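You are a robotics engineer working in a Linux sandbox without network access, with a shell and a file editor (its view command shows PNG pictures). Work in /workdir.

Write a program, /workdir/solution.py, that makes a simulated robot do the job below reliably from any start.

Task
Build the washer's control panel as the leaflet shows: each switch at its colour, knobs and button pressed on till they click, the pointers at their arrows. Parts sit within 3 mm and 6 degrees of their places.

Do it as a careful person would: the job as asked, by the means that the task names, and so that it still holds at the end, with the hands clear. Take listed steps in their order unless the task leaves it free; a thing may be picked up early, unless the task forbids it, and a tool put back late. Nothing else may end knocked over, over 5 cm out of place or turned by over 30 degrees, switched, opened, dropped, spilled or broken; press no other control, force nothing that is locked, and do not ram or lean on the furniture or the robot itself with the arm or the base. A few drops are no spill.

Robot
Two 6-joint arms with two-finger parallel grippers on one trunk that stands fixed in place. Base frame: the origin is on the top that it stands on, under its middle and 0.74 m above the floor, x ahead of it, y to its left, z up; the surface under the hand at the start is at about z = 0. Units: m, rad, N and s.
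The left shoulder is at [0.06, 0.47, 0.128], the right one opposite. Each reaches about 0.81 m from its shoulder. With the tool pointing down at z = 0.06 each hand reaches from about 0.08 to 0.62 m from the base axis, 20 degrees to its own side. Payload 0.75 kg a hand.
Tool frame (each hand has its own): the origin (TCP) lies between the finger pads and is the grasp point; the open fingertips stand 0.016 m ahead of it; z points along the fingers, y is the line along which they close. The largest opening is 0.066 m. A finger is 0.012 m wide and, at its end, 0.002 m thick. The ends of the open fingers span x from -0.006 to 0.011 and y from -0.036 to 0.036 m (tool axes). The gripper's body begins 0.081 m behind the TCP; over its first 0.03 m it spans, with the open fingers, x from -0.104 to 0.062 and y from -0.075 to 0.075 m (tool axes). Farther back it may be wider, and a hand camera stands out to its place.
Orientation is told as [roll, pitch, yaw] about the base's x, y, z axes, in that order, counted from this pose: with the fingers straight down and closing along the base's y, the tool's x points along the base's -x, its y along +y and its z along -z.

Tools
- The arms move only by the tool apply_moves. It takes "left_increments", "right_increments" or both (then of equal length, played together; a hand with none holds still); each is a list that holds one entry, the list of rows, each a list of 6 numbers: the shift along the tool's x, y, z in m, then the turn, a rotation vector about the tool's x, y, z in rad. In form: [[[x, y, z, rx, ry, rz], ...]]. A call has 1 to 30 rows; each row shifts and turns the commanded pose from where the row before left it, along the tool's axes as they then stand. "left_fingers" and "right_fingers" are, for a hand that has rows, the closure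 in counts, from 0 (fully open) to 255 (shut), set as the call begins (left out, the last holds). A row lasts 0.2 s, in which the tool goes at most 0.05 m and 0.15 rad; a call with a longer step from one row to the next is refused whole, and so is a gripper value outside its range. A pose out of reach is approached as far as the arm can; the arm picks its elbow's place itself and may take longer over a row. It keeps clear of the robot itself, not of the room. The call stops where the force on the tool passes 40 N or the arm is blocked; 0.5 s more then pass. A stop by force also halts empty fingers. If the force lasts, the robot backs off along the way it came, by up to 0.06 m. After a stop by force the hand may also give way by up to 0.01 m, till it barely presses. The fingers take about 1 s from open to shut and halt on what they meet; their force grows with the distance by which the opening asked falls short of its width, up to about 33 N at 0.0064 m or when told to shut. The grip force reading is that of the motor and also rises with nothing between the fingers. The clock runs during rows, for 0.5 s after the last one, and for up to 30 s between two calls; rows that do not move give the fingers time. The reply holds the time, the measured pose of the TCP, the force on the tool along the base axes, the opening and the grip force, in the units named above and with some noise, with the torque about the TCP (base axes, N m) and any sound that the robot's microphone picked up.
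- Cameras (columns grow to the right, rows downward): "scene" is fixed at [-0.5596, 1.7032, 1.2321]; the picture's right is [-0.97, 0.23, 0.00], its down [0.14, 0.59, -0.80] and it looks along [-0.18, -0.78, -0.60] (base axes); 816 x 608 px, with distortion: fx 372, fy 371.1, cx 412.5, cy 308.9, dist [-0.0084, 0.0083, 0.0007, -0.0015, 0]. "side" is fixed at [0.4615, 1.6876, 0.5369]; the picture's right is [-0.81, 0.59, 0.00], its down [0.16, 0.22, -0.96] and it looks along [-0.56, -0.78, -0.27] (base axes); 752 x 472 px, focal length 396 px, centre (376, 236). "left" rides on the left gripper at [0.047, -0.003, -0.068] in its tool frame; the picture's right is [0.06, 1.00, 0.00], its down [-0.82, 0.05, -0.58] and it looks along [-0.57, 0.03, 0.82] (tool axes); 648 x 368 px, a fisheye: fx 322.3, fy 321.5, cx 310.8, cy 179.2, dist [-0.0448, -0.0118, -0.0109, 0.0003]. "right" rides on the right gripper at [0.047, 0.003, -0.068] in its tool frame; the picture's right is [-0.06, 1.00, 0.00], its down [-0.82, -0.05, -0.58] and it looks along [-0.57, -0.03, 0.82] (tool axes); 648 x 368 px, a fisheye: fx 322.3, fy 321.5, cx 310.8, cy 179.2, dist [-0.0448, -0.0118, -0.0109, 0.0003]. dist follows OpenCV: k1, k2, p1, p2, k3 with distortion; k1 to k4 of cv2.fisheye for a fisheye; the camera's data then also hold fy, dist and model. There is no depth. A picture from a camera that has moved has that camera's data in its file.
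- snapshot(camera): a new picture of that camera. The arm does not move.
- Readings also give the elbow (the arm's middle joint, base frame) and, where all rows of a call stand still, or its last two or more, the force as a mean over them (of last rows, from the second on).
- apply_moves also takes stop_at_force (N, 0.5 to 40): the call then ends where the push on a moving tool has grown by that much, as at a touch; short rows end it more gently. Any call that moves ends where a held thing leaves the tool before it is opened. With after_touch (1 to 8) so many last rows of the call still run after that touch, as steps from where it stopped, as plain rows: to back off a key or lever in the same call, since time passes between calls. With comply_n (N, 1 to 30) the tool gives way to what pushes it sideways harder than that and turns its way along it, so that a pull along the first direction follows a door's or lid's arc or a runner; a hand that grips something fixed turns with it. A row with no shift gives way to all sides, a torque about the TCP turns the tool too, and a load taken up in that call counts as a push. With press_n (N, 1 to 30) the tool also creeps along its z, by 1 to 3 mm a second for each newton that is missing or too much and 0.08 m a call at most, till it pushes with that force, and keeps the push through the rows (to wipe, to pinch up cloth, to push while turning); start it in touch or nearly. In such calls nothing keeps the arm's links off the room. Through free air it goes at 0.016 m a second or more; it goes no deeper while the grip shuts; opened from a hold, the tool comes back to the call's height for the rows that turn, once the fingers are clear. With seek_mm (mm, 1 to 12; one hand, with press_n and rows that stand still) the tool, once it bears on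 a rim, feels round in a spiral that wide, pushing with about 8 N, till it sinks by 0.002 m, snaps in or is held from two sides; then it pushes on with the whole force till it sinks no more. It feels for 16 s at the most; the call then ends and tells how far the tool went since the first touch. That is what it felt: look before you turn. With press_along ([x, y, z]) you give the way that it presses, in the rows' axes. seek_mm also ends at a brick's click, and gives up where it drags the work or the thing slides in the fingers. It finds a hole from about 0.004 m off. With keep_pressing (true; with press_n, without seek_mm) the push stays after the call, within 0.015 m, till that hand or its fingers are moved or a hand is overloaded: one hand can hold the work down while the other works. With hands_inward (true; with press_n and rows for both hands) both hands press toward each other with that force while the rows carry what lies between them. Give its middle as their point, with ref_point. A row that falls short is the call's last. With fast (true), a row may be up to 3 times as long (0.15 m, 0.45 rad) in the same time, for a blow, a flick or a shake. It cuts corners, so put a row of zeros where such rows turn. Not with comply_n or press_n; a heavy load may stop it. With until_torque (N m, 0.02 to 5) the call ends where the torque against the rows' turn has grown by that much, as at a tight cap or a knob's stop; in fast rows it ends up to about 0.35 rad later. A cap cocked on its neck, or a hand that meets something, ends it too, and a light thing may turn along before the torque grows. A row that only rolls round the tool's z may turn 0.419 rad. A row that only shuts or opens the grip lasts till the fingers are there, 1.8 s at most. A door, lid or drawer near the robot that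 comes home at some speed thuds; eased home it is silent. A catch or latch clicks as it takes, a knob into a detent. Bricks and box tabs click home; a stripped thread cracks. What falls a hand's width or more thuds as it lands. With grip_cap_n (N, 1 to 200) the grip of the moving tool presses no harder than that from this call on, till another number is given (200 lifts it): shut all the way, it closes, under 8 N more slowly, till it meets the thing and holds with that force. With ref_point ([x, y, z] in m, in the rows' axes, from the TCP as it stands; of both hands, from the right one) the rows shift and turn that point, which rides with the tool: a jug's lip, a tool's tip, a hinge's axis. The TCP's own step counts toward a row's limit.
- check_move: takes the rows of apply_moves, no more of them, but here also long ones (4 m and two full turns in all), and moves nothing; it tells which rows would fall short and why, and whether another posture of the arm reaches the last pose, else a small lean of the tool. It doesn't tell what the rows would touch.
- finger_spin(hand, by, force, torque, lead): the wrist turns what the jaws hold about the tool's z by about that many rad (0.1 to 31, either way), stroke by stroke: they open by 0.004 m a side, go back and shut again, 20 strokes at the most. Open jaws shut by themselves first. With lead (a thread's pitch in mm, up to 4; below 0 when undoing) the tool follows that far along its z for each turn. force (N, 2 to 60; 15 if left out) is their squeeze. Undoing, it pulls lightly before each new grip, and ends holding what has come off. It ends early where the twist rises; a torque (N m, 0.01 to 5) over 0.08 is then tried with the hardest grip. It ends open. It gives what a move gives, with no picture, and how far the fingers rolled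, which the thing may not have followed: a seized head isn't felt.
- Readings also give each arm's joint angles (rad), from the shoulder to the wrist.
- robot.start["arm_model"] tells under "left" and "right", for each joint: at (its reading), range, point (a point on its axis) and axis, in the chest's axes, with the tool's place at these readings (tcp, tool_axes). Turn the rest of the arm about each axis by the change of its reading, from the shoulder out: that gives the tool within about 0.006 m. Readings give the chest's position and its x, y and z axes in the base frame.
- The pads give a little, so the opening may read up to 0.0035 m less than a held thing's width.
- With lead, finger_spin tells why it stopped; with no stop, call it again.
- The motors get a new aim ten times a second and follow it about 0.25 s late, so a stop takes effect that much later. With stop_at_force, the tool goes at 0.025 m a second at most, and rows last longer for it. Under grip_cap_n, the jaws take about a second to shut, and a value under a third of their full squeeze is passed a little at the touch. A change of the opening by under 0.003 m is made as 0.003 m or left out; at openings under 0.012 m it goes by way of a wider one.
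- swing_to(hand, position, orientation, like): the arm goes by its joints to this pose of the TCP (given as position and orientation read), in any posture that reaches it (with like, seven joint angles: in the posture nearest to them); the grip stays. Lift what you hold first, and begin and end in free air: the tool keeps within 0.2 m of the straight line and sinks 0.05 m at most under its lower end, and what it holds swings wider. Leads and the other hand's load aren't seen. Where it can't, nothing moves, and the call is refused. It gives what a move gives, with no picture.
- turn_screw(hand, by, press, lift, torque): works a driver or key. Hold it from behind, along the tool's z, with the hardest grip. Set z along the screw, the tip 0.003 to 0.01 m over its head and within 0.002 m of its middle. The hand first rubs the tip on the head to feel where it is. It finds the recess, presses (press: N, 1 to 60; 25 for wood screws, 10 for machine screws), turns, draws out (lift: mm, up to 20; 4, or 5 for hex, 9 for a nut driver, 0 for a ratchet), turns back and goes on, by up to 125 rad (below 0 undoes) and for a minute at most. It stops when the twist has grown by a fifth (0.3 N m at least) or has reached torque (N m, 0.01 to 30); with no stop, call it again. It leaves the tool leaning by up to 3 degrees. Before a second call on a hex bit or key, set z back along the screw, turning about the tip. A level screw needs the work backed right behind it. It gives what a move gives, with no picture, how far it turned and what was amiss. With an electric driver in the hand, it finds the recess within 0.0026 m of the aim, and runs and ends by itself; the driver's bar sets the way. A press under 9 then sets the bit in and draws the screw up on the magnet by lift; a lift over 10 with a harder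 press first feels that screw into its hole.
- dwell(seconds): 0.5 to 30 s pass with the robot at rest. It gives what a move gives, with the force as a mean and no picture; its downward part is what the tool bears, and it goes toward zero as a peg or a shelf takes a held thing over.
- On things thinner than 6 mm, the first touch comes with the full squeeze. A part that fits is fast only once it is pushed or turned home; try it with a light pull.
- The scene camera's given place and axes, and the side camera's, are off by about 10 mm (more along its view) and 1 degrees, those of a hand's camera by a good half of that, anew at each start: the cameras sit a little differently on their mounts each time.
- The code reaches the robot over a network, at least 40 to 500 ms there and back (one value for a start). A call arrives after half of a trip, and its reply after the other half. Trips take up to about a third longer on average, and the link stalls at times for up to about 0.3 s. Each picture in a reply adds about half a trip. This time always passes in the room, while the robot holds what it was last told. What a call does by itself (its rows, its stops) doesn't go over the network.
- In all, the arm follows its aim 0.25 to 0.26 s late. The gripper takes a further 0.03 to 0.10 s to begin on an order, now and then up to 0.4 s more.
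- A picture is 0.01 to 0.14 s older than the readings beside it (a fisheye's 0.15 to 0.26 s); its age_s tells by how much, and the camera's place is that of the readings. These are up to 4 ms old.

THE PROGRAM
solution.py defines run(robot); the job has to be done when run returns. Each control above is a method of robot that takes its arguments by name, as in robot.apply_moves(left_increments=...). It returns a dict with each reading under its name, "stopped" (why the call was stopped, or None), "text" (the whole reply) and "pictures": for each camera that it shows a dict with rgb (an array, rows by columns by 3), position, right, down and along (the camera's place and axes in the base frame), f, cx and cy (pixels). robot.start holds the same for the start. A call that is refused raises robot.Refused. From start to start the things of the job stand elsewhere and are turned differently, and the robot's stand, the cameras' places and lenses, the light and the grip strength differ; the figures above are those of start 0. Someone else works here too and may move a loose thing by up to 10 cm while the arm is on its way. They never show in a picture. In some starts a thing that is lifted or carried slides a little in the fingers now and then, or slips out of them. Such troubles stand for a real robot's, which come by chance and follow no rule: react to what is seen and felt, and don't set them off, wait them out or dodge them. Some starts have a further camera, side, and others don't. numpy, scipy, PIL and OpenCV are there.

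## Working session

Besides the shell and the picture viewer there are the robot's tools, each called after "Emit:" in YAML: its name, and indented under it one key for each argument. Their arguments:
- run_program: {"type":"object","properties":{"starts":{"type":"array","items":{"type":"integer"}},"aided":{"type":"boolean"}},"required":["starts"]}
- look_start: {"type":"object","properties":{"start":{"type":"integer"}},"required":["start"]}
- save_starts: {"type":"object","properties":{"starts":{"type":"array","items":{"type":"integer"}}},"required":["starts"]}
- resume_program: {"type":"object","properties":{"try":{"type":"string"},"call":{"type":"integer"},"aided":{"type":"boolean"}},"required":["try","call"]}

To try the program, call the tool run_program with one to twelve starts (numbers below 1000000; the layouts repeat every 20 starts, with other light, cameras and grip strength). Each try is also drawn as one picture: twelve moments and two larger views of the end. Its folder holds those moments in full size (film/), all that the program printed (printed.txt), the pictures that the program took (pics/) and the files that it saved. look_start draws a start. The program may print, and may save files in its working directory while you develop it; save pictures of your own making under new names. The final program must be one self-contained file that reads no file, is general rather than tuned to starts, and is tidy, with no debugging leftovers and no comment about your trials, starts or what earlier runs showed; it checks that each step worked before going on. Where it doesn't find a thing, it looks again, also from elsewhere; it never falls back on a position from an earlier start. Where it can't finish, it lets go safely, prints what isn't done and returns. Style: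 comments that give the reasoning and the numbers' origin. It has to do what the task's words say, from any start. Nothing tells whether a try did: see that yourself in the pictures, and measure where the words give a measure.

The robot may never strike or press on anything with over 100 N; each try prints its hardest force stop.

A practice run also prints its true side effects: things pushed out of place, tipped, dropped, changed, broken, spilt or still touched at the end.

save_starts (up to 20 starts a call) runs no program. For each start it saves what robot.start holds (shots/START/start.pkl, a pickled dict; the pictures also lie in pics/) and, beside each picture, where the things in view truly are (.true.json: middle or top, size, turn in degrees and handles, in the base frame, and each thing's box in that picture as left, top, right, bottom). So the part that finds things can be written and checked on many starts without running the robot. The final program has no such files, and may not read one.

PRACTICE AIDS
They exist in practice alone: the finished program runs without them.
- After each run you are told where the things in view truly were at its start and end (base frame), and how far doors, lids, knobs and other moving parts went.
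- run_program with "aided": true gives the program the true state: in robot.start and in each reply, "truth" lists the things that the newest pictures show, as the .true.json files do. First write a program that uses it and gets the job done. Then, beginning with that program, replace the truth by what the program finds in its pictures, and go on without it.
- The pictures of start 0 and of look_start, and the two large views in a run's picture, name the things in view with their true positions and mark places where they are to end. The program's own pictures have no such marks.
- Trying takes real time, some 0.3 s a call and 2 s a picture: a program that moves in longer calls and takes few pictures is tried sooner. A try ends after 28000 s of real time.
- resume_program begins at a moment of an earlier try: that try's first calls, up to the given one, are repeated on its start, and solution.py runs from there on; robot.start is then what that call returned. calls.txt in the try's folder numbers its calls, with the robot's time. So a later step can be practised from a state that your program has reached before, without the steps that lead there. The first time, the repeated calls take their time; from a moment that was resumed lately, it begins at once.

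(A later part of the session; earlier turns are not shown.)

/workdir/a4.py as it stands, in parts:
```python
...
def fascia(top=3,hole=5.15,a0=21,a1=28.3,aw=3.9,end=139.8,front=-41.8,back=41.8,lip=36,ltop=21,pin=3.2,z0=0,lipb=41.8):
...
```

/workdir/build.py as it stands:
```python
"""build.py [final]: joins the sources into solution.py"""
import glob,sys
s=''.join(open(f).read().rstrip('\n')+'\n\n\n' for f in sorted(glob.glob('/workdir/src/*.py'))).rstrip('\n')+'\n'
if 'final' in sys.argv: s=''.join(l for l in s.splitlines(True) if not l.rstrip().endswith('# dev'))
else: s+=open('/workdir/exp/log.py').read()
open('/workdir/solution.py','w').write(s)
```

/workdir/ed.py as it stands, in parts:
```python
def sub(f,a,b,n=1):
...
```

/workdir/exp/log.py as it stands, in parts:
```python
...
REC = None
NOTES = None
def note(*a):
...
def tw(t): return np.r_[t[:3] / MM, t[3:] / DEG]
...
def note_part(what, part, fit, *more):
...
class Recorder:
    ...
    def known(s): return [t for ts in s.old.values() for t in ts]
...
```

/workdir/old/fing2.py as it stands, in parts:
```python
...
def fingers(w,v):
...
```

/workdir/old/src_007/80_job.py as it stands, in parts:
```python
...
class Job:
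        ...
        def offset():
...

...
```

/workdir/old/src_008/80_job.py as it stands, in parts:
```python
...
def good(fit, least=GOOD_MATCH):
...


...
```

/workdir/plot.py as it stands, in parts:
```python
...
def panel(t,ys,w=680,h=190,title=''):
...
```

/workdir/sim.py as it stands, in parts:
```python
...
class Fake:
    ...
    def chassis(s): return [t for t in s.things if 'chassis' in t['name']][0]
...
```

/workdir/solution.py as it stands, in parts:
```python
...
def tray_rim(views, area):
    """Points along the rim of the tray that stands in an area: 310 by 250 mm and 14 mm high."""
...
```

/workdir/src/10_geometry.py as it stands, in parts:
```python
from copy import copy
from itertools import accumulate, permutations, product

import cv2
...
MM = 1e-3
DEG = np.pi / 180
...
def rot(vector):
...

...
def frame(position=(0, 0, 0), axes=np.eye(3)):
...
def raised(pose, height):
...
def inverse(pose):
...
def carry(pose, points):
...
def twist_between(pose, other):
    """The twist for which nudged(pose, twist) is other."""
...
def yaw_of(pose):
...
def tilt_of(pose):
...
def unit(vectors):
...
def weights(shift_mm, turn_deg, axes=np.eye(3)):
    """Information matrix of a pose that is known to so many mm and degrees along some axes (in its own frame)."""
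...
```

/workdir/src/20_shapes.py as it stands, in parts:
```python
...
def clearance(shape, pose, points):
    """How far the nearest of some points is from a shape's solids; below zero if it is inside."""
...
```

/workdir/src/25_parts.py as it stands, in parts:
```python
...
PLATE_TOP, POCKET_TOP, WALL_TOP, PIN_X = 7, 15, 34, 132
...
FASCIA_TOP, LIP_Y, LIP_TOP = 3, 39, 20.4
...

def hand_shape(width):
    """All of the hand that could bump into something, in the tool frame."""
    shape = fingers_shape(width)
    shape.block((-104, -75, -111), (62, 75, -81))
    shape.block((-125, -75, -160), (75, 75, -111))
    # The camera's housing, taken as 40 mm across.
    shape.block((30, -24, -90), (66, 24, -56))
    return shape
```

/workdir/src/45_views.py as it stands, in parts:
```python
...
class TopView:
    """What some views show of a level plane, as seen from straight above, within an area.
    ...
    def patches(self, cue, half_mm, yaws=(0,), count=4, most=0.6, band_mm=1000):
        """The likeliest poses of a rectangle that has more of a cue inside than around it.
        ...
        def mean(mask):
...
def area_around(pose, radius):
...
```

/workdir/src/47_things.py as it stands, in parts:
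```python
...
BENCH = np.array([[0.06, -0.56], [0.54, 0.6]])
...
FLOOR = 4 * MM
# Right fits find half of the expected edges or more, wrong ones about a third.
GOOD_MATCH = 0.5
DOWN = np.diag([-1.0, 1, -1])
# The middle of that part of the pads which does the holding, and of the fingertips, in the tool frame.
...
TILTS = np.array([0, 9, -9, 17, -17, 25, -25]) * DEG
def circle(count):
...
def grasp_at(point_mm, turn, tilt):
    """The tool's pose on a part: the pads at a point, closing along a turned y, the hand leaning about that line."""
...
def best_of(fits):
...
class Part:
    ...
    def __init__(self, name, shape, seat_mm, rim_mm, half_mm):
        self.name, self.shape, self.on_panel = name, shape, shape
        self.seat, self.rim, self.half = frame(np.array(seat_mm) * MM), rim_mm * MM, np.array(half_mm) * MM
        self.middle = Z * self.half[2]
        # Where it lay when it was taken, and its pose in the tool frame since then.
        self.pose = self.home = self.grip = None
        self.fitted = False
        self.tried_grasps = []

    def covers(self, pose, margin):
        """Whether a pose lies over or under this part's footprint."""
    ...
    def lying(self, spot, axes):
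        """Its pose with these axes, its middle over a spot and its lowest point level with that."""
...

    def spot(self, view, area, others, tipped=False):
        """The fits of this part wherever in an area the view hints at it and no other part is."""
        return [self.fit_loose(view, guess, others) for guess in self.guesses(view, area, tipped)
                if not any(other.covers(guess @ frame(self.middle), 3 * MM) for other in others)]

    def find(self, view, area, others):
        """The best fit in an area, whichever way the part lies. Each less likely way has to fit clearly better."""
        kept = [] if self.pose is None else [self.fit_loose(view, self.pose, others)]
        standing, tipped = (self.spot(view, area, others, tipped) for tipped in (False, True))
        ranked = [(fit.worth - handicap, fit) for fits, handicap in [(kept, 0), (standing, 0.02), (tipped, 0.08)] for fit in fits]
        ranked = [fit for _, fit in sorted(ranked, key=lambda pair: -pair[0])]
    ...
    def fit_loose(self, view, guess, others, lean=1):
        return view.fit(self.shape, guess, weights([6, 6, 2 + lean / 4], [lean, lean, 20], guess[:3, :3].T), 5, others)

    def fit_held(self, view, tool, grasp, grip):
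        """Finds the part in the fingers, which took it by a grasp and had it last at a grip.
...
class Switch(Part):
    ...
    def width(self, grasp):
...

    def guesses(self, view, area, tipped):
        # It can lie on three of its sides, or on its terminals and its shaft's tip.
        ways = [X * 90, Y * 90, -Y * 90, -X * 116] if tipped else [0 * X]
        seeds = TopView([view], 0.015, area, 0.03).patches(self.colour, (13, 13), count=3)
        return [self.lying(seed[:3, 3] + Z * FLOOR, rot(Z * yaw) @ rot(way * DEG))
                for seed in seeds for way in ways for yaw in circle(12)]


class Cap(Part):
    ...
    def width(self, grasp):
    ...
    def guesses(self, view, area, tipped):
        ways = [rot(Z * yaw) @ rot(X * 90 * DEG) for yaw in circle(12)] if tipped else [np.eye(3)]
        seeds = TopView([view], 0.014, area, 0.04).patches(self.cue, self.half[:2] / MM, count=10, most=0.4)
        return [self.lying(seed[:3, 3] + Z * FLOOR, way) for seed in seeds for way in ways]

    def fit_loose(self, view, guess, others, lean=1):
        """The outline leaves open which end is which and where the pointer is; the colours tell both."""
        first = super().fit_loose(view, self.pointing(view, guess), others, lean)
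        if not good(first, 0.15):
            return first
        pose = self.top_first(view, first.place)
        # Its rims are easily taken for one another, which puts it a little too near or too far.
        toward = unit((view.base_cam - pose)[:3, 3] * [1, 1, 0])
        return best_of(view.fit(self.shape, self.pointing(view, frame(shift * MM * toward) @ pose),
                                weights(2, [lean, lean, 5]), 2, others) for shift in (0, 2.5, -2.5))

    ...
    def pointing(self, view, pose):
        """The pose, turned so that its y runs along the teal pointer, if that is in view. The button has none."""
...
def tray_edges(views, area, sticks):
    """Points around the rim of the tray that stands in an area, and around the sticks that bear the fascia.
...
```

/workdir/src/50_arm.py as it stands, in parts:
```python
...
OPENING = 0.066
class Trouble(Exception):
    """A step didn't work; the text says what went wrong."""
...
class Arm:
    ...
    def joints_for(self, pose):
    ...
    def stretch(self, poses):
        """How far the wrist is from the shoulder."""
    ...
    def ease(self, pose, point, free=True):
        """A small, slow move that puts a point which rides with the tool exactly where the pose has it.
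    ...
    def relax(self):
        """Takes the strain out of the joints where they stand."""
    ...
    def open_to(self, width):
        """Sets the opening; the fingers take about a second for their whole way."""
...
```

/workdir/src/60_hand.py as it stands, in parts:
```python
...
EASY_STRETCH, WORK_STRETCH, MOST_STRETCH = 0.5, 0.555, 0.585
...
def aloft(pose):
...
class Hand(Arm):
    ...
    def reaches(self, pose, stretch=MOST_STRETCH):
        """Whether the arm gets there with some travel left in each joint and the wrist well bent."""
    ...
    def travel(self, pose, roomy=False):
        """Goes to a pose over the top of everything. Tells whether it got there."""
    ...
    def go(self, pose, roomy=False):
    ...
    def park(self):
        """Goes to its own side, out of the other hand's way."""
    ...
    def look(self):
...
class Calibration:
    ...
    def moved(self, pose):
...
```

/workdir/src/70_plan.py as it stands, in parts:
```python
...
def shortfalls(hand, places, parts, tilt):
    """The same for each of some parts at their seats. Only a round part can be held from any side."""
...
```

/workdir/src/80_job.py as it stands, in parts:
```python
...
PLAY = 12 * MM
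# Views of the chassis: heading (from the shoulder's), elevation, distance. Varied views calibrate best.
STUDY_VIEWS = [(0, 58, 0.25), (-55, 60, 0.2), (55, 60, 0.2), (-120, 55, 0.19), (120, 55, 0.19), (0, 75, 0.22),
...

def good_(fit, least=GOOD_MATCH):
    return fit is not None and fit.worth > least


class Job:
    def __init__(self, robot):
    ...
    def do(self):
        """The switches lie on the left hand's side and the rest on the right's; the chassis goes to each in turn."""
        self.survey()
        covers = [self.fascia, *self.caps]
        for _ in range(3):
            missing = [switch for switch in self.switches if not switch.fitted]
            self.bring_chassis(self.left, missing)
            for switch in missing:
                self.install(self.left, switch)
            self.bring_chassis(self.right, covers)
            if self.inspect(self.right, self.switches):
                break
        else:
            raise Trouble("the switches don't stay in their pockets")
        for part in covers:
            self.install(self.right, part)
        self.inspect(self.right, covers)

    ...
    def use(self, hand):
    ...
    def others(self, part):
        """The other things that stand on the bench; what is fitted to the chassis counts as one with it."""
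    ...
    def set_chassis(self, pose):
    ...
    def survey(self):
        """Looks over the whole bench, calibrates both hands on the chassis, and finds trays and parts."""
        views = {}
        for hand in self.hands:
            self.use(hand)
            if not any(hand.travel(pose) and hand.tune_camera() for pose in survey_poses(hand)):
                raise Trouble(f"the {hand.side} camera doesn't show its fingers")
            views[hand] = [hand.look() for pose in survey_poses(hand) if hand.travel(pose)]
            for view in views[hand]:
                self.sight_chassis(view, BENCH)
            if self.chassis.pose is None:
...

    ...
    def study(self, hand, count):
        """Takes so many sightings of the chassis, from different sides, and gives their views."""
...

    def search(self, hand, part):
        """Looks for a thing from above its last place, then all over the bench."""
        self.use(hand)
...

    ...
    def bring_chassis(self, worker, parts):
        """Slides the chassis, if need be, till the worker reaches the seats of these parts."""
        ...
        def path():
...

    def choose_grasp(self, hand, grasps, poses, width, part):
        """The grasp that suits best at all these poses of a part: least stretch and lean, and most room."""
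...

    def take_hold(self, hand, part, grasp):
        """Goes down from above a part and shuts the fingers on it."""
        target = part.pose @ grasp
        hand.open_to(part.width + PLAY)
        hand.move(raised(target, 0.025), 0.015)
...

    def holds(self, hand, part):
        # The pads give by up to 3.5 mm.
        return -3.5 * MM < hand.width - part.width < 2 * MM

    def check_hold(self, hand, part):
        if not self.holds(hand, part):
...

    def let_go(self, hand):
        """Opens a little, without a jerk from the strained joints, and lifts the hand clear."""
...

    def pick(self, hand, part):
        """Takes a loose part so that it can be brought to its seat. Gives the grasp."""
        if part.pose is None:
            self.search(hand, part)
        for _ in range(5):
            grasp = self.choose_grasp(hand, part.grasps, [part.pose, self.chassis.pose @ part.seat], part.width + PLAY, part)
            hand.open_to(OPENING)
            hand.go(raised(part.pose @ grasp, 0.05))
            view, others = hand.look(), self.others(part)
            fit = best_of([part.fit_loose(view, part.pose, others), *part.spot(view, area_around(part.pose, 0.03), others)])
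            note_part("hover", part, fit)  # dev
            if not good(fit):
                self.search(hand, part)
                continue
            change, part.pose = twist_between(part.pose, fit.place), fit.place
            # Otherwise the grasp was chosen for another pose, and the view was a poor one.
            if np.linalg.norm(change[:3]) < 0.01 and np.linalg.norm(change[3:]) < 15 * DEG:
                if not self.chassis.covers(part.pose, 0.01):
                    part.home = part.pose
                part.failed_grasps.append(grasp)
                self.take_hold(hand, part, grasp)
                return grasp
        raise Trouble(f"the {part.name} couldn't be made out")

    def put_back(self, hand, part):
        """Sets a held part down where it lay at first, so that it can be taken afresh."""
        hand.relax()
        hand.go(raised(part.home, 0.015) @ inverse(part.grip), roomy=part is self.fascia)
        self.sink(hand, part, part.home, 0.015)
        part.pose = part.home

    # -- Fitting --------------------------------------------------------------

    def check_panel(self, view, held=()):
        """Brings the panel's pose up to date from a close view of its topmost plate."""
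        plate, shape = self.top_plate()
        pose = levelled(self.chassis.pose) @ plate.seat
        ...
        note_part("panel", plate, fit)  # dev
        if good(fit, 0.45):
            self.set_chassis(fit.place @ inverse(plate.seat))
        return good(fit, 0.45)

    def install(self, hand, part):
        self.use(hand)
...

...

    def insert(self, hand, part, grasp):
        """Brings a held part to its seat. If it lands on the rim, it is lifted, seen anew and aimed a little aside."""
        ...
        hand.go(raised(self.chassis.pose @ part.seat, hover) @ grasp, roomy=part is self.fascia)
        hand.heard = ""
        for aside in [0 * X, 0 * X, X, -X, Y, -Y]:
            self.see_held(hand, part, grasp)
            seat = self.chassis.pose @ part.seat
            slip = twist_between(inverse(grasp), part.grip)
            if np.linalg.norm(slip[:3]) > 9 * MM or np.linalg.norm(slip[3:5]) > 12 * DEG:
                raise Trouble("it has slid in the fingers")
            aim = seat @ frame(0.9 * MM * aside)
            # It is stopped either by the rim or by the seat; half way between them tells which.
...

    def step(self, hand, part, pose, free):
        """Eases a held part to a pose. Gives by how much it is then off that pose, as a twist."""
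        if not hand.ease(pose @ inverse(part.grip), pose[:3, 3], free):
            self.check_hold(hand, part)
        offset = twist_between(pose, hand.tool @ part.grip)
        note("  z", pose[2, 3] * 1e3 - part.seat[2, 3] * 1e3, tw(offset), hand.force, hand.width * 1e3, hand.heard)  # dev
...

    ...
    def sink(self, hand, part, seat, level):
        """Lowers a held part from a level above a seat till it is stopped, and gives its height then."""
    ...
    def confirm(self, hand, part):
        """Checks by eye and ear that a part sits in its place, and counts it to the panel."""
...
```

```bash
cd /workdir && grep -h "TROUBLE\|DROPPED\|STOPPED" runs/00[78]*/notes.txt | cut -c1-150; echo; python3 - <<'E'
import glob,re,numpy as np
pan=[];gaps=[]
for f in sorted(glob.glob('runs/00[78]*/notes.txt')):
    for l in open(f):
        m=re.search(r'\] panel (\w+) w([\d.]+) n(\d+)',l)
        if m: pan.append((float(m[2]),m[1],int(m[3]),f[5:17],l.split(']')[0]))
        m=re.search(r'grasp (.*) cost ([\d.]+) tilt/gap/rolls/stretch (\S+) (\S+)',l)
        if m: gaps.append((float(m[4]),m[1],m[3],f[5:17],l.split(']')[0]))
        if ' held ' in l:
            v=np.array(re.findall(r'\[([^\]]*)\]',l)[-1].split(),float)
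            if np.linalg.norm(v[:3])>4: print(f[5:17],l.strip()[:190])
print(len(pan)); [print(p) for p in sorted(pan)[:14]]
print(len(gaps)); [print(p) for p in sorted(gaps)[:24]]
E
```

```text
[558 1049] TROUBLE large knob it doesn't sit in its place
[677 1237] TROUBLE large knob it doesn't go in
[803 1437] TROUBLE large knob it doesn't go in
[842 1507] STOPPED right stopped in row 4 (right hand): the arm was blocked; the commanded pose is now the measured one
[861 1542] TROUBLE large knob the large knob is nowhere to be seen
[159 299] TROUBLE black switch it doesn't sit in its place
[209 374] TROUBLE black switch it doesn't sit in its place
[602 1060] TROUBLE small knob it doesn't go in
[625 1101] STOPPED right stopped in row 13 (right hand): the arm was blocked (upper arm on something outside); the commanded pose is now the measured 
[642 1131] STOPPED right stopped in row 11 (right hand): the arm was blocked (upper arm on something outside); the commanded pose is now the measured 
[659 1162] STOPPED right stopped in row 11 (right hand): the arm was blocked (upper arm on something outside); the commanded pose is now the measured 
[665 1170] TROUBLE small knob the small knob is nowhere to be seen
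[687 1209] STOPPED right stopped in row 13 (right hand): the arm was blocked (upper arm on something outside); the commanded pose is now the measured 
[704 1239] STOPPED right stopped in row 11 (right hand): the arm was blocked (upper arm on something outside); the commanded pose is now the measured 
[721 1271] STOPPED right stopped in row 10 (right hand): the arm was blocked (upper arm on something outside); the commanded pose is now the measured 
[727 1279] TROUBLE small knob the small knob is nowhere to be seen
[749 1317] STOPPED right stopped in row 14 (right hand): the arm was blocked (upper arm on something outside); the commanded pose is now the measured 
[766 1347] STOPPED right stopped in row 11 (right hand): the arm was blocked (upper arm on something outside); the commanded pose is now the measured 
[783 1379] STOPPED right stopped in row 11 (right hand): the arm was blocked (upper arm on something outside); the commanded pose is now the measured 
[789 1387] TROUBLE small knob the small knob is nowhere to be seen
[440 865] TROUBLE fascia it doesn't go in
[486 958] STOPPED right stopped in row 14 (right hand): the arm was blocked (upper arm on something outside); the commanded pose is now the measured o
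[503 996] STOPPED right stopped in row 12 (right hand): the arm was blocked (upper arm on something outside); the commanded pose is now the measured o
[520 1036] STOPPED right stopped in row 11 (right hand): the arm was blocked; the commanded pose is now the measured one
[526 1046] TROUBLE fascia the chassis is nowhere to be seen
[574 1150] STOPPED right stopped in row 14 (right hand): the arm was blocked (upper arm on something outside); the commanded pose is now the measured 
[591 1187] STOPPED right stopped in row 12 (right hand): the arm was blocked (upper arm on something outside); the commanded pose is now the measured 
[608 1226] STOPPED right stopped in row 11 (right hand): the arm was blocked (upper arm on something outside); the commanded pose is now the measured 
[614 1236] TROUBLE fascia the chassis is nowhere to be seen
[662 1341] STOPPED right stopped in row 14 (right hand): the arm was blocked (upper arm on something outside); the commanded pose is now the measured 
[679 1377] STOPPED right stopped in row 12 (right hand): the arm was blocked (upper arm on something outside); the commanded pose is now the measured 
[696 1417] STOPPED right stopped in row 12 (right hand): the arm was blocked; the commanded pose is now the measured one
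[702 1428] TROUBLE fascia the chassis is nowhere to be seen
[587 1033] TROUBLE button the button isn't in the fingers
[587 1033] DROPPED button [ 445.5 -267.     2. ] 20.45
[633 1097] TROUBLE button the button couldn't be made out
[452 828] TROUBLE small knob the small knob is nowhere to be seen
[508 922] TROUBLE small knob the small knob is nowhere to be seen
[564 1014] TROUBLE small knob the small knob is nowhere to be seen
[620 1104] TROUBLE small knob the small knob is nowhere to be seen
[676 1198] TROUBLE small knob the small knob is nowhere to be seen
[732 1290] TROUBLE small knob the small knob is nowhere to be seen
[722 1415] TROUBLE button the button couldn't be made out
[166 323] TROUBLE black switch it doesn't sit in its place
[664 1175] TROUBLE button the button couldn't be made out

007_start115 [229 475] held green switch w0.45 n51 [478 187  23] 20 err [-0.6 -7.6  3.3 -0.5 -1.5 -0.2] tilt1 [ 1.2 -0.4 -4.1 -0.4 -1.5  1.1]
008_start128 [234 442] held green switch w0.46 n53 [186  15  24] -147 err [ 2.1 -2.9  3.8 -0.1  1.3 -0.4] tilt0 [ 0.6 -0.4 -7.  -0.3  1.5 -0.1]
008_start131 [111 233] held red switch w0.78 n89 [307 117  27] -45 err [-0.5  1.7 -0.4  0.1 -1.7 -0.4] tilt2 [ 0.2 -0.1 -5.5 -0.1 -1.3  0.1]
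573
(0.16, 'chassis', 67, '007_start115', '[626 1262')
(0.17, 'chassis', 65, '007_start115', '[450 881')
(0.18, 'chassis', 66, '007_start115', '[538 1072')
(0.19, 'fascia', 52, '007_start101', '[578 1088')
(0.19, 'fascia', 54, '007_start101', '[697 1278')
(0.44, 'fascia', 114, '007_start101', '[660 1210')
(0.45, 'fascia', 116, '007_start101', '[642 1183')
(0.46, 'fascia', 121, '007_start101', '[596 1114')
(0.47, 'fascia', 123, '007_start101', '[624 1156')
(0.47, 'fascia', 127, '007_start101', '[733 1331')
(0.49, 'fascia', 125, '007_start101', '[607 1130')
(0.49, 'fascia', 133, '007_start101', '[789 1414')
(0.49, 'fascia', 182, '007_start107', '[511 907')
(0.5, 'fascia', 133, '007_start101', '[770 1386')
273
(-9.43, 'blue switch', '-25.00', '007_start101', '[68 176')
(0.78, 'black switch', '0.00', '008_start134', '[149 296')
(1.79, 'blue switch', '25.00', '007_start101', '[56 152')
(2.42, 'green switch', '-17.00', '008_start131', '[228 420')
(2.42, 'green switch', '17.00', '008_start133', '[223 413')
(2.43, 'green switch', '17.00', '007_start113', '[215 424')
(2.44, 'blue switch', '-17.00', '008_start134', '[57 145')
(2.44, 'blue switch', '17.00', '007_start107', '[104 245')
(2.44, 'blue switch', '17.00', '008_start138', '[80 220')
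(2.44, 'red switch', '17.00', '007_start101', '[135 290')
(2.59, 'black switch', '9.00', '008_start133', '[139 274')
(2.59, 'red switch', '9.00', '008_start138', '[142 334')
(2.61, 'black switch', '9.00', '007_start113', '[141 291')
(2.65, 'small knob', '25.00', '007_start101', '[364 709')
(2.68, 'green switch', '9.00', '007_start115', '[208 425')
(2.81, 'black switch', '9.00', '007_start115', '[127 276')
(2.81, 'yellow switch', '-9.00', '008_start131', '[184 347')
(2.81, 'yellow switch', '9.00', '007_start113', '[178 356')
(2.81, 'yellow switch', '9.00', '008_start133', '[183 345')
(3.4, 'small knob', '-25.00', '008_start134', '[357 668')
(3.5, 'black switch', '0.00', '007_start101', '[189 383')
(3.5, 'black switch', '0.00', '007_start104', '[134 281')
(3.5, 'black switch', '0.00', '007_start104', '[138 289')
(3.5, 'black switch', '0.00', '007_start107', '[188 384')
```

```bash
cd /workdir && cat ed.py && cat > /tmp/edit1.py <<'E'
import sys; sys.path.insert(0,'/workdir')
from ed import sub
sub(80, '''def good_(fit, least=GOOD_MATCH):
    return fit is not None and fit.worth > least


''', '')
sub(47, '''# Right fits find half of the expected edges or more, wrong ones about a third.
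GOOD_MATCH = 0.5
''', '''# Right fits find half of the expected edges or more, wrong ones up to a third. The fair match is
# for things that have to be within a few millimetres of a known place, where chance does less.
GOOD_MATCH, FAIR_MATCH = 0.5, 0.35
''')
sub(80, '''            missing = [switch for switch in self.switches if not switch.fitted]
            self.bring_chassis(self.left, missing)
            for switch in missing:
                self.install(self.left, switch)
            self.bring_chassis(self.right, covers)
''', '''            self.install(self.left, self.switches)
            self.bring_chassis(self.right, covers)
''')
sub(80, '''        for part in covers:
            self.install(self.right, part)
        self.inspect''', '''        self.install(self.right, covers)
        self.inspect''')
sub(80, '''        for hand in self.hands:
            for view in views[hand]:
                view.place()
            sides = np.sort(np.array([0.15, 0.5]) * hand.sign)
            self.rims = np.concatenate([self.rims, tray_rim(views[hand], np.array([[0.22, 0.48], sides]).T)])
''', '''        for hand, sticks in zip(self.hands, [(), (-80, 80)]):
            for view in views[hand]:
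                view.place()
            area = np.array([[0.22, 0.48], np.sort(np.array([0.15, 0.5]) * hand.sign)]).T
            self.rims = np.concatenate([self.rims, tray_edges(views[hand], area, sticks)])
''')
# choose_grasp .. put_back
s=open('/workdir/src/80_job.py').read()
a=s.index('    def choose_grasp('); b=s.index('    def take_hold(')
s=s[:a]+'''    def rank_grasps(self, hand, part, grasps, poses, room=ROOM):
        """Those grasps that serve at all these poses of a part, the best first: least stretch and lean, most room."""
        obstacles = np.concatenate([self.fixtures, self.rims]) if part is self.chassis else self.obstacles(part)
        nearby = [obstacles[np.linalg.norm(obstacles - pose[:3, 3], axis=1) < 0.5] for pose in poses]
        floors = np.array([carry(pose, part.shape.points)[:, 2].min() for pose in poses])
        ranked = []
        for grasp in grasps:
            tools = np.array(poses) @ grasp
            # The hand's body clears the bench up to this lean; sideways, the fingers would tip the part.
            if tools[:, 2, 2].max() > -np.cos(47 * DEG) or np.abs(tools[:, 2, 1]).max() > np.sin(20 * DEG):
                continue
            if not (all(hand.reaches(tool, WORK_STRETCH + 0.02) for tool in tools)
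                    and all(hand.reaches(aloft(tool), MOST_STRETCH + 0.008) for tool in tools[[0, -1]])):
                continue
            # The fingers mustn't catch anything else as they shut.
            shapes = [hand_shape(round(part.width(grasp) + play, 3)) for play in (PLAY, PLAY / 2, 0)]
            gap = min(clearance(shape, tool, points) for shape in shapes for tool, points in zip(tools, nearby))
            height = ((shapes[0].corners @ tools[:, 2, :3].T).min(axis=0) + tools[:, 2, 3] - floors).min()
            rolls = np.array([hand.joints_for(tool)[5] for tool in tools])
            if gap < room or height < ROOM or part is self.chassis and np.abs(np.diff(rolls)).max() > 2:
                continue
            # Leaning the camera down gives a flatter, poorer view than leaning it up.
            tilts = np.arcsin(tools[:, 2, 0]) / TILTS.max()
            cost = ((max(hand.stretch(tools).max() - EASY_STRETCH, 0) / 0.03) ** 2 + np.mean(tilts ** 2 * np.where(tilts > 0, 1, 1.7))
                    + (max(7 * MM - gap, 0) / (3 * MM)) ** 2 + 0.1 * np.ptp(rolls) + 0.05 * np.abs(rolls).max())
            # What went wrong with one grasp may go well with another.
            cost += 2 * sum(np.linalg.norm(twist_between(grasp, other)[3:]) < 12 * DEG for other in part.tried_grasps)
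            ranked.append((cost, grasp))
            DETAIL[grasp.tobytes()] = (cost, tilts[[0, -1]] * 25, gap * 1e3, rolls[[0, -1]], hand.stretch(tools[[0, -1]]) * 1e3)  # dev
        return [grasp for _, grasp in sorted(ranked, key=lambda pair: pair[0])]

    def stopovers(self, hand, part):
        """Free places near a hand for a part, as nearly upright as can be; let go, it falls the rest of the way."""
        obstacles = self.obstacles(part)
        spots = [np.array([x, y * hand.sign, FLOOR]) for x in np.arange(0.24, 0.41, 0.04) for y in np.arange(0.1, 0.43, 0.04)]
        spots.sort(key=lambda spot: -np.linalg.norm((obstacles - spot)[:, :2], axis=1).min())
        # A part rights itself from up to about 40 degrees. One that is upside down is first laid on its side.
        tilts = np.unique(np.minimum(np.array([0, 15, 35, 100]) * DEG, tilt_of(part.pose)))
        for tilt, spot, yaw in product(tilts, spots[:4], circle(8)):
            hinge = unit(np.cross(part.pose[:3, 2], Z))
            pose = part.lying(spot, rot(Z * yaw) @ rot(hinge * (tilt_of(part.pose) - tilt)) @ part.pose[:3, :3])
            if clearance(part.shape, pose, obstacles) > 0.015:
                yield pose

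    def plan_move(self, hand, part):
        """A grasp for a loose part, and the stopover that it needs if it can't go straight to its seat (else None)."""
        # If there is no other way, the fingers may brush something.
        for room in (ROOM, -2 * MM):
            for grasp in self.rank_grasps(hand, part, part.grasps, [part.pose, self.chassis.pose @ part.seat], room):
                note("grasp", part.name, "cost/tilt/gap/rolls/stretch", *DETAIL[grasp.tobytes()])  # dev
                return grasp, None
            grasps = self.rank_grasps(hand, part, [*part.grasps, *part.spare_grasps], [part.pose], room)
            for place in self.stopovers(hand, part):
                for grasp in self.rank_grasps(hand, part, grasps, [part.pose, place], room):
                    note("grasp FOR STOPOVER", part.name, *DETAIL[grasp.tobytes()], place[:3, 3] * 1e3, tilt_of(part.pose) / DEG, tilt_of(place) / DEG)  # dev
                    return grasp, place
        raise Trouble(f"the {hand.side} hand can't get at the {part.name}")

'''+s[b:]
a=s.index('    def holds('); b=s.index('    def check_hold(')
s=s[:a]+'''    def holds(self, hand, part):
        # The pads give by up to 3.5 mm. Any wider, and something else is caught between the fingers as well.
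        return -3.5 * MM < hand.width - part.width(inverse(part.grip)) < 0.5 * MM

'''+s[b:]
a=s.index('    def pick('); b=s.index('    # -- Fitting ---')
s=s[:a]+'''    def pick(self, hand, part):
        """Takes a loose part, after a last look at it. Gives the grasp and stopover that plan_move chose."""
        for _ in range(5):
            grasp, stopover = self.plan_move(hand, part)
            hand.open_to(OPENING)
            hand.go(raised(part.pose @ grasp @ frame(-0.02 * Z), 0.03))
            fit = part.find(hand.look(), area_around(part.pose, 0.03), self.others(part))
            note_part("hover", part, fit)  # dev
            if fit is None:
                self.search(hand, part)
                continue
            change, part.pose = twist_between(part.pose, fit.place), fit.place
            # Otherwise the grasp was chosen for another pose, and the view was a poor one.
            if (np.linalg.norm(change[:3]) < 0.01 and np.linalg.norm(change[3:]) < 15 * DEG
                    and self.rank_grasps(hand, part, [grasp], [part.pose], -2 * MM)):
                if stopover is None and not self.chassis.covers(part.pose, 0.01):
                    part.homes = [part.pose]
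                part.tried_grasps.append(grasp)
                self.take_hold(hand, part, grasp)
                return grasp, stopover
        raise Trouble(f"the {part.name} couldn't be made out")

    def set_down(self, hand, part, places):
        """Sets a held part down at the first of some places that the hand gets to, or else where it is."""
        hand.relax()
        grasp = inverse(part.grip)
        arrivals = (place for place in places if self.rank_grasps(hand, part, [grasp], [place], -2 * MM)
                    and hand.travel(raised(place, 0.02) @ grasp, roomy=part is self.fascia))
        place = next(arrivals, None)
        held = hand.tool @ part.grip
        if place is None:
            place = part.lying(carry(held, part.middle) * [1, 1, 0], held[:3, :3])
        self.sink(hand, part, place, (held - place)[2, 3])
        part.pose = hand.tool @ part.grip

'''+s[b:]
a=s.index('    def install('); b=s.index('    def insert(')
s=s[:a]+'''    def install(self, hand, parts):
        """Fits those parts that aren't in yet, in their order. After a mishap it starts afresh with the part at hand."""
        self.bring_chassis(hand, parts)
        for part in parts:
            attempts = iter(range(9))
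            while not part.fitted:
                if next(attempts, None) is None:
                    raise Trouble(f"the {part.name} couldn't be fitted")
                try:
                    self.attempt(hand, part)
                except Trouble as trouble:
                    print(f"Fitting the {part.name}:", trouble)
                    note("TROUBLE", part.name, trouble)  # dev
                    self.recover(hand, part)
                    self.bring_chassis(hand, parts)

    def attempt(self, hand, part):
        """Takes a part to its seat, or to a stopover on the way there."""
        self.use(hand)
        if part.pose is None:
            self.search(hand, part)
        if part is self.fascia and not self.chassis.covers(part.pose, 0):
            self.preview(hand)
        grasp, stopover = self.pick(hand, part)
        if stopover is None:
            self.insert(hand, part, grasp)
            self.let_go(hand)
            self.confirm(hand, part)
        else:
            self.set_down(hand, part, [stopover])
            self.let_go(hand)
            self.search(hand, part)

    def recover(self, hand, part):
        """Leaves the hand empty and clear, and the places of panel and part freshly known."""
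        if hand.closure == 255:
            # A stop may have halted the fingers.
            hand.open_to(0)
            part.pose = hand.tool @ part.grip
            note("RECOVER", part.name, part.pose[:3, 3] * 1e3, hand.width * 1e3)  # dev
            with suppress(Trouble):
                self.check_hold(hand, part)
                self.set_down(hand, part, chain(part.homes, self.stopovers(hand, part)))
        self.let_go(hand)
        self.calibration.moved(self.chassis.pose)
        self.study(hand, 1)
        self.search(hand, part)

    def preview(self, hand):
        """A held fascia hides the chassis. So the hand looks first, from where it is going to be."""
        grasp, _ = self.plan_move(hand, self.fascia)
        hand.open_to(OPENING)
        hand.go(raised(self.chassis.pose @ self.fascia.seat @ grasp, 0.03))
        self.check_panel(hand.look())

    def see_held(self, hand, part, grasp):
        """Finds out how a part sits in the fingers, and where the panel under it is."""
        self.check_hold(hand, part)
        view = hand.look()
        fit = part.fit_held(view, hand.tool, grasp, part.grip)
        note_part("held", part, fit, tw(twist_between(hand.tool @ inverse(grasp), fit.place)))  # dev
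        if not good(fit, FAIR_MATCH):
            raise Trouble("it sits askew in the fingers")
        part.pose, part.grip = fit.place, inverse(hand.tool) @ fit.place
        if part is not self.fascia:
            self.check_panel(view, [part])

'''+s[b:]
open('/workdir/src/80_job.py','w').write(s)
sub(80,'''        if good(fit, 0.45):
            self.set_chassis(fit.place @ inverse(plate.seat))
        return good(fit, 0.45)
''','''        if not good(fit, FAIR_MATCH):
            raise Trouble("the panel isn't where it was")
        self.set_chassis(fit.place @ inverse(plate.seat))
''')
sub(80,'''            slip = twist_between(inverse(grasp), part.grip)
            if np.linalg.norm(slip[:3]) > 9 * MM or np.linalg.norm(slip[3:5]) > 12 * DEG:
                raise Trouble("it has slid in the fingers")
''','')
sub(80,'''        if not hand.ease(pose @ inverse(part.grip), pose[:3, 3], free):
            self.check_hold(hand, part)
''','''        hand.ease(pose @ inverse(part.grip), pose[:3, 3], free)
        self.check_hold(hand, part)
''')
sub(80,'hand.open_to(part.width + PLAY)','hand.open_to(part.width(grasp) + PLAY)')
sub(47,'''        # Where it lay when it was taken, and its pose in the tool frame since then.
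        self.pose = self.home = self.grip = None
        self.fitted = False
        self.tried_grasps = []''','''        # The grip is its pose in the tool frame while it is held; the homes are places to put it back to.
        self.pose = self.grip = None
        self.fitted = False
        self.homes, self.tried_grasps = [], []''')
sub(10,'''from copy import copy
from itertools import accumulate, permutations, product
''','''from contextlib import suppress
from copy import copy
from functools import lru_cache
from itertools import accumulate, chain, permutations, product
''')
sub(25,'def hand_shape(width):','@lru_cache\ndef hand_shape(width):')
sub(80,'''# Views of the chassis:''','''# The least gap that the hand keeps to other things.
ROOM = 1.5 * MM
# Views of the chassis:''')
E
python3 /tmp/edit1.py; sed -i 's/^NOTES = None/NOTES = None\nDETAIL = {}/' exp/log.py; python3 --version; grep -n "chain" src/*.py | grep -v "\.chain" 
```

```text
def sub(f,a,b,n=1):
    f='/workdir/src/'+[x for x in __import__('os').listdir('/workdir/src') if x.startswith(str(f))][0]
    s=open(f).read(); assert s.count(a)>=1,(f,a); assert n==0 or s.count(a)==n,(f,a,s.count(a)); open(f,'w').write(s.replace(a,b))
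Python 3.13.15
src/10_geometry.py:4:from itertools import accumulate, chain, permutations, product
src/80_job.py:409:                self.set_down(hand, part, chain(part.homes, self.stopovers(hand, part)))
```

```bash
cd /workdir && cat > /tmp/edit2.py <<'E'
import sys; sys.path.insert(0,'/workdir')
from ed import sub
sub(10,'accumulate, chain, permutations','accumulate, permutations')
sub(80,'chain(part.homes, self.stopovers(hand, part))','[*part.homes, *self.stopovers(hand, part)]')
sub(80,'''        """Slides the chassis, if need be, till the worker reaches the seats of these parts."""
        for slides in range(8):
            place = np.r_[self.chassis.pose[:2, 3], yaw_of(self.chassis.pose)]
            if shortfalls(worker, place[None], parts, TILTS.max()).max() < 0:''','''        """Slides the chassis, if need be, till the worker reaches the empty seats of these parts."""
        parts = [part for part in parts if not part.fitted]
        for slides in range(10):
            place = np.r_[self.chassis.pose[:2, 3], yaw_of(self.chassis.pose)]
            if np.all(shortfalls(worker, place[None], parts, TILTS.max()) < 0):''')
sub(80,'''        width = self.chassis.width + PLAY
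        grasps = [grasp_at(hitch / MM, turn * DEG, tilt) for turn in (90, -90) for tilt in TILTS]
        grasp = self.choose_grasp(hand, grasps, path()[::-3] + path()[:1], width, self.chassis)
        hand.open_to(OPENING)
''','''        grasps = [grasp_at(hitch / MM, turn * DEG, tilt) for turn in (90, -90) for tilt in TILTS]
        grasps = self.rank_grasps(hand, self.chassis, grasps, path()[::-3] + path()[:1], -2 * MM)
        if not grasps:
            raise Trouble(f"the {hand.side} hand can't get at it")
        grasp = grasps[0]
        note("grasp chassis", *DETAIL[grasp.tobytes()])  # dev
        hand.open_to(OPENING)
''')
sub(80,'''                fit = best_of(part.spot(view, BENCH, self.others(part)))
                note_part("searched", part, fit)  # dev
                if good(fit):
''','''                fit = part.find(view, BENCH, self.others(part))
                note_part("searched", part, fit)  # dev
                if fit is not None:
''')
sub(80,'''    return np.hypot(*offset[:2]) < 2.5 * MM and ends[:, 2].max() < (2 if isinstance(part, Fascia) else 3.5) * MM and turn < 6 * DEG''',
'''    # Caught on the rim, a part stands at least 8 mm too high; on a high switch, the fascia does by 2 mm or more.
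    height = 2 * MM if isinstance(part, Fascia) else 5 * MM
    return np.hypot(*offset[:2]) < 2.5 * MM and ends[:, 2].max() < height and turn < 6 * DEG''')
sub(80,'return twist_between(seat, fit.place) if good(fit, 0.35) else None','return twist_between(seat, fit.place) if good(fit, FAIR_MATCH) else None')
E
python3 /tmp/edit2.py; sed -n '/def find_placed/,$p' src/80_job.py; cat sim.py | head -80
```

```text
    def find_placed(self, view, part):
        """Where a view shows a part near its seat, as a twist from the seat; or None."""
        if part is not self.fascia:
            self.check_panel(view, [] if part.fitted else [part])
        seat = self.chassis.pose @ part.seat
        fit = part.fit_placed(view, seat, [each for each in self.parts if each.fitted and each is not part])
        note_part("CONFIRM", part, fit, tw(twist_between(seat, fit.place)))  # dev
        return twist_between(seat, fit.place) if good(fit, FAIR_MATCH) else None

    def confirm(self, hand, part):
        """Checks by eye and ear that a part sits in its place, and counts it to the panel."""
        part.pose = self.chassis.pose @ part.seat
        offset = self.find_placed(hand.look(), part)
        if offset is not None:
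            part.pose = nudged(self.chassis.pose @ part.seat, offset)
        if isinstance(part, Cap):
            if "snap" not in hand.heard and offset is not None and abs(offset[5]) < 5 * DEG:
                self.push_home(hand, part)
            # After its click a knob must never be pulled: it would bring switch and fascia with it.
            if "snap" not in hand.heard:
                raise Trouble("it doesn't click")
        elif offset is None or not seated(part, offset):
            raise Trouble("it doesn't sit in its place")
        part.fitted = True
        self.set_chassis(self.chassis.pose)

    def inspect(self, hand, parts):
        """Looks the panel over from several sides. Tells whether each of the parts was seen in its seat."""
        unseen = list(parts)
        for view in self.study(hand, 3):
            view.place()
            offsets = {part: self.find_placed(view, part) for part in unseen}
            unseen = [part for part, offset in offsets.items() if offset is None or not seated(part, offset)]
        note("INSPECTED, unseen:", [part.name for part in unseen])  # dev
        for part in unseen:
            part.fitted = False
        return not unseen


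def seated(part, offset):
    """Whether a part at this twist from its seat is in. It has 1 mm of play, and the pictures add as much again."""
    ends = carry(frame(offset[:3], rot(offset[3:])), np.outer([-1, 1], X) * part.half[0])
    turn = np.linalg.norm(offset[3:] * [1, 1, part.name != "button"])
    # Caught on the rim, a part stands at least 8 mm too high; on a high switch, the fascia does by 2 mm or more.
    height = 2 * MM if isinstance(part, Fascia) else 5 * MM
    return np.hypot(*offset[:2]) < 2.5 * MM and ends[:, 2].max() < height and turn < 6 * DEG


def run(robot):
    robot = Recorder(robot)  # dev
    job = Job(robot)
    try:
        job.do()
    except Trouble as trouble:
        print("Stopped:", trouble)
    for hand in job.hands:
        hand.park()
    missing = [part.name for part in job.parts if not part.fitted]
    print("Not fitted: " + ", ".join(missing) if missing else "The panel is built.")
    robot.save()  # dev
"""A rough stand-in: soft joints, parts that follow the fingers, and crude rendered pictures. Catches slips of the pen."""
import pickle,sys,json,glob,os
exec(open('/workdir/solution.py').read())
sys.path.insert(0,'/workdir'); import lay
COL=dict(blue=(30,60,150),red=(160,30,30),black=(25,25,25),yellow=(190,160,30),green=(40,120,50))
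def faces(lo,hi):
    b=np.array([lo,hi],float)*MM; F=[]
    for a in range(3):
        for i in(0,1):
            q=np.zeros((4,3)); q[:,a]=b[i,a]; q[:,(a+1)%3]=b[[0,1,1,0],(a+1)%3]; q[:,(a+2)%3]=b[[0,0,1,1],(a+2)%3]; F.append((q,np.eye(3)[a]*(2*i-1)))
    return F
def cyl(c,r,z0,z1,r1=None):
    A=np.arange(25)*15*DEG; ring=lambda r,z:np.c_[c[0]+r*np.cos(A),c[1]+r*np.sin(A),np.full(25,z)]*MM
    a,b=ring(r,z0),ring(r1 or r,z1)
    return [(np.array([a[i],a[i+1],b[i+1],b[i]]),unit([np.cos(A[i]+.13),np.sin(A[i]+.13),1. if r1 else 0])) for i in range(24)]+[(b[:24],Z)]
def flat(P,z): return [(np.c_[np.array(P,float),np.full(len(P),z)]*MM,Z)]
def mesh(n):
    if 'tray' in n: return [(faces((-124,-154,0),(124,154,4)),(150,143,116))]
    if 'switch' in n:
        c=n.split()[0]; h=switch_half_width(c)
        return [(faces((-6.2,11.9,2.5),(6.2,22.3,3.3)),(190,160,50)),(faces((-h,-11.9,0),(h,11.9,23.2)),COL[c]),(cyl((0,0),4.45,23.2,29.4),(120,110,70)),(cyl((0,0),2.9,29.4,43),(170,170,170))]
    if 'chassis' in n:
        M=[(faces((-138,-45.8,0),(138,45.8,7)),(95,98,104))]
        for c,x in SLOTS.items():
            h=switch_half_width(c)+.4; M.append((flat([(x-h,-39.9),(x+h,-39.9),(x+h,-22),(x-h,-22)],7),COL[c]))
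            h+=3.4; M+=[(flat([(x-h,-15.7),(x+h,-15.7),(x+h,15.7),(x-h,15.7)],15),(150,150,155)),(flat([(x-h+2.5,-13),(x+h-2.5,-13),(x+h-2.5,13),(x-h+2.5,13)],15),(80,82,88))]
        for s in(-1,1): M+=[(faces((s*132.5-5.2,-39.7,7),(s*132.5+5.2,39.7,34)),(110,114,125)),(cyl((s*132,0),3,34,42),(60,60,60))]
        return M
    if 'fascia' in n:
        M=[(faces((-139.8,-42.2,0),(139.8,41.8,3)),(150,155,170))]
        for c,x in SLOTS.items():
            M.append((cyl((x,0),5.6,3,3)[-1:],(30,30,30)))
            if c!='green': M.append((flat([(x,20.55),(x+3.05,27.85),(x-3.05,27.85)],3),(30,120,125)))
        return M+[(cyl((s*132,0),3.75,3,3)[-1:],(30,30,30)) for s in(-1,1)]+[(faces((-139.8,36.2,3),(139.8,41.8,20.4)),(150,155,170))]
    r,h,bv=CAPS[[k for k in CAPS if k in n][0]]; col=(30,120,125) if 'button' in n else (125,130,142)
    return [(cyl((0,0),r,0,h-bv)[:-1]+cyl((0,0),r,h-bv,h,r-bv),col)]+([] if 'button' in n else [(flat([(-1.5,1),(1.5,1),(1.5,r-1),(-1.5,r-1)],h+.3),(30,120,125))])
class Fake:
    class Refused(Exception): pass
    def __init__(s,st):
        s.start=pickle.load(open(f'/workdir/shots/{st}/start.pkl','rb')); s.start['truth']=lay.layout(st); s.t=0
        s.things=[dict(name=t['name'],T=tpose(t),mesh=mesh(t['name']),on=None) for t in s.start['truth'] if any(k in t['name'] for k in('tray','switch','knob','button','chassis','fascia'))]
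        s.r={k:v for k,v in s.start.items() if k!='truth'}; s.arms={h:Hand(s,h) for h in('left','right')}; s.held={}; s.pics=0
        for a in s.arms.values(): a.cmd=a.chain.forward(a.aim)
    def apply_moves(s,**kw):
        out={}
        for h,a in s.arms.items():
            rows=kw.get(h+'_increments',[[]])[0]; assert len(rows)<=30; s.t+=.2*len(rows)+.4
            if rows:
                a.width=OPENING*(1-kw[h+'_fingers']/255)
                if h in s.held and a.width>s.held[h][2]:
                    t=s.held.pop(h)[0]
                    if 'chassis' not in t['name']: t['on']=inverse(s.chassis()['T'])@t['T']
                if h not in s.held and a.width<.001:
                    for t in s.things:
                        n=t['name']; p=carry(inverse(t['T'])@a.tool,PAD)
                        w=.0104 if 'chassis' in n and abs(abs(p[0])-.1325)<.006 else .0058 if 'fascia' in n and abs(p[1]-.039)<.006 and p[2]<.02 and abs(p[0])<.1 else None
                        if np.hypot(*p[:2])<.005 and p[2]<.024 and 'tray' not in n and 'chassis' not in n and 'fascia' not in n: w=.0234 if 'switch' in n else 2*MM*CAPS[[k for k in CAPS if k in n][0]][0]
                        if w: s.held[h]=(t,inverse(a.tool)@t['T'],w); t['on']=None
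                if h in s.held: a.width=s.held[h][2]-.0005
            for r in rows:
                assert np.linalg.norm(r[:3])<=0.05 and np.linalg.norm(r[3:])<=0.15,r
                a.cmd=nudged(a.cmd,np.array(r)); q=a.chain.refine(a.cmd,a.joints)
                if q is None or np.any(q<a.chain.limits[:,0]) or np.any(q>a.chain.limits[:,1]): note('OUT OF REACH',h,q); continue
                b,f=a.leads(a.joints)*1.1; a.joints=np.clip(a.joints,q-f,q-b)
                if h in s.held:
                    t,g,w=s.held[h]; T=a.tool@g; n=t['name']; c=s.chassis()['T']; p=(inverse(c)@T)[:3,3]
                    if 'chassis' in n: T=upright(T[:3,3]*[1,1,0],yaw_of(T))
                    else:
                        z=.007 if 'switch' in n else .034 if 'fascia' in n else .038
                        if abs(p[0])<.13 and abs(p[1])<.02 and p[2]<z:
                            if p[2]<z-.006 and z>.035: out['heard']='snap'
                            a.joints=a.chain.refine(raised(a.tool,z-p[2]),a.joints); T=a.tool@g
                    t['T']=T
            T=a.tool
            s.r[h+'_position']=T[:3,3]; s.r[h+'_orientation']=Rotation.from_matrix(T[:3,:3]@DOWN).as_euler('xyz'); s.r[h+'_joint angles']=np.insert(a.joints,2,0); s.r[h+'_gripper_width']=a.width
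        for t in s.things:
            if t['on'] is not None: t['T']=s.chassis()['T']@t['on']
        return {**s.r,'pictures':{},'stopped':None,'time_s':s.t,**out}
    def chassis(s): return [t for t in s.things if 'chassis' in t['name']][0]
    def snapshot(s,camera):
```

```bash
cd /workdir && cat > /tmp/edit3.py <<'E'
import sys; sys.path.insert(0,'/workdir')
from ed import sub
sub(47,'''    def spot(self, view, area, others, tipped=False):
        """The fits of this part wherever in an area the view hints at it and no other part is."""
        return [self.fit_loose(view, guess, others) for guess in self.guesses(view, area, tipped)
                if not any(other.covers(guess @ frame(self.middle), 3 * MM) for other in others)]

    def find(self, view, area, others):
        """The best fit in an area, whichever way the part lies. Each less likely way has to fit clearly better."""
        kept = [] if self.pose is None else [self.fit_loose(view, self.pose, others)]
        standing, tipped = (self.spot(view, area, others, tipped) for tipped in (False, True))
''','''    def spot(self, view, area, others, floor=FLOOR, tipped=False):
        """The fits of this part wherever on an area of a floor the view hints at it and no other part is."""
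        return [self.fit_loose(view, guess, others) for guess in self.guesses(view, area, floor, tipped)
                if not any(other.covers(guess @ frame(self.middle), 3 * MM) for other in others)]

    def find(self, view, area, others, floor):
        """The best fit on that area, whichever way the part lies. Each less likely way has to fit clearly better."""
        kept = [] if self.pose is None else [self.fit_loose(view, self.pose, others)]
        standing, tipped = (self.spot(view, area, others, floor, tipped) for tipped in (False, True))
''')
sub(47,'''        return view.fit(self.shape, guess, weights([6, 6, 2 + lean / 4], [lean, lean, 20], guess[:3, :3].T), 5, others)
''','''        return view.fit(self.shape_at(guess), guess, weights([6, 6, 2 + lean / 4], [lean, lean, 20], guess[:3, :3].T), 5, others)

    def shape_at(self, pose):
        return self.on_panel if carry(pose, self.middle)[2] > WALL_TOP * MM else self.shape
''')
sub(47,'view.fit(self.shape, self.pointing(view, frame(shift','view.fit(self.shape_at(pose), self.pointing(view, frame(shift')
sub(47,'def guesses(self, view, area, tipped):','def guesses(self, view, area, floor, tipped):',3)
sub(47,'seeds = TopView([view], 0.015, area, 0.03).patches(self.colour','seeds = TopView([view], floor + 0.011, area, 0.03).patches(self.colour')
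sub(47,'seeds = TopView([view], 0.014, area, 0.04).patches(self.cue','seeds = TopView([view], floor + 0.01, area, 0.04).patches(self.cue')
sub(47,'seed[:3, 3] + Z * FLOOR','seed[:3, 3] + Z * floor',2)
sub(80,'''    def search(self, hand, part):
''','''    def locate(self, view, part, area):
        """Where a view shows a loose part in an area: on the bench, or else on the panel. Gives a fit or None."""
        others = self.others(part)
        floor, riders = (WALL_TOP + FASCIA_TOP, self.caps) if self.fascia.fitted else (POCKET_TOP - 4, self.switches)
        # There it can't be where a fitted part is, either.
        on_panel = [other for other in others if other is not self.chassis] + [rider for rider in riders if rider.fitted]
        return part.find(view, area, others, FLOOR) or part.find(view, area, on_panel, floor * MM)

    def search(self, hand, part):
''')
sub(80,'fit = part.find(view, BENCH, self.others(part))','fit = self.locate(view, part, BENCH)')
sub(80,'fit = part.find(hand.look(), area_around(part.pose, 0.03), self.others(part))','fit = self.locate(hand.look(), part, area_around(part.pose, 0.03))')
sub(80,'''        hand.heard = ""
''','')
sub(80,'''        self.use(hand)
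        if part.pose is None:
            self.search(hand, part)
''','''        self.use(hand)
        hand.heard = ""
        if part.pose is None:
            self.search(hand, part)
''')
sub(80,'''        if hand.closure == 255:
            # A stop may have halted the fingers.
''','''        # After its click a knob must never be pulled: it would bring switch and fascia with it.
        part.fitted = isinstance(part, Cap) and "snap" in hand.heard
        if hand.closure == 255 and not part.fitted:
            # A stop may have halted the fingers.
''')
sub(80,'''        self.study(hand, 1)
        self.search(hand, part)
''','''        self.study(hand, 1)
        if not part.fitted:
            self.search(hand, part)
''')
sub(80,'''            # After its click a knob must never be pulled: it would bring switch and fascia with it.
            if "snap" not in''','''            if "snap" not in''')
sub(80,'''    for hand in job.hands:
        hand.park()
''','''    for hand in job.hands:
        with suppress(Trouble):
            hand.park()
''')
E
python3 /tmp/edit3.py; python3 build.py; (python3 sim.py 3 > /tmp/s3.txt 2>&1 &) ; python3 sim.py 14 2>&1 | tail -5; cat /tmp/s3.txt | tail -5; grep -h "grasp\|TROUBLE\|CRASH\|real" /tmp/sim14/notes.txt | cut -c1-170
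```

```text
Fitting the fascia: it doesn't sit in its place
Stopped: the chassis is nowhere to be seen
Not fitted: fascia, small knob, small knob, large knob, small knob, button
14 time 678.5999999999958 pictures 69 cpu 98.949663782
[57 102] grasp blue switch cost/tilt/gap/rolls/stretch 3.63 [-16.4 -17. ] 2.36 [ 2.1 -0. ] [350.5 512.4]
[67 120]   at grasp [-0.  0. -0.  0.  0. -0.]
[90 162] grasp red switch cost/tilt/gap/rolls/stretch 5.78 [9.  8.9] 2.81 [-2.9 -0. ] [237.2 554.2]
[101 184]   at grasp [-0. -0. -0. -0.  0. -0.]
[123 223] grasp black switch cost/tilt/gap/rolls/stretch 1.86 [ 0.1 -0. ] 2.98 [-0.5 -0. ] [405.1 469.4]
[134 241]   at grasp [ 0. -0. -0. -0. -0. -0.]
[157 279] grasp yellow switch cost/tilt/gap/rolls/stretch 1.66 [0. 0.] 3.50 [ 2. -0.] [212.5 415.3]
[169 303]   at grasp [-0.  0. -0.  0.  0.  0.]
[192 345] grasp green switch cost/tilt/gap/rolls/stretch 1.42 [-0.8  0.1] 3.50 [-0.4 -0. ] [280.6 371.9]
[203 363]   at grasp [ 0. -0. -0. -0. -0. -0.]
[225 398] grasp chassis 0.19 [0. 0.] 22.49 [-0.3 -1.5] [475.7 346.6]
[235 416]   at grasp [ 0. -0. -0. -0. -0.  0.]
[271 486] grasp fascia cost/tilt/gap/rolls/stretch 2.59 [17.  17.2] 17.85 [0.2 1.1] [271.  542.2]
[276 495] grasp fascia cost/tilt/gap/rolls/stretch 2.59 [17.  17.1] 17.85 [0.2 1.1] [271.  542.2]
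[287 514]   at grasp [ 0.  0. -0. -0. -0. -0.]
[315 562] TROUBLE fascia it doesn't sit in its place
[387 679] real 97.30 cpu 98.95
```

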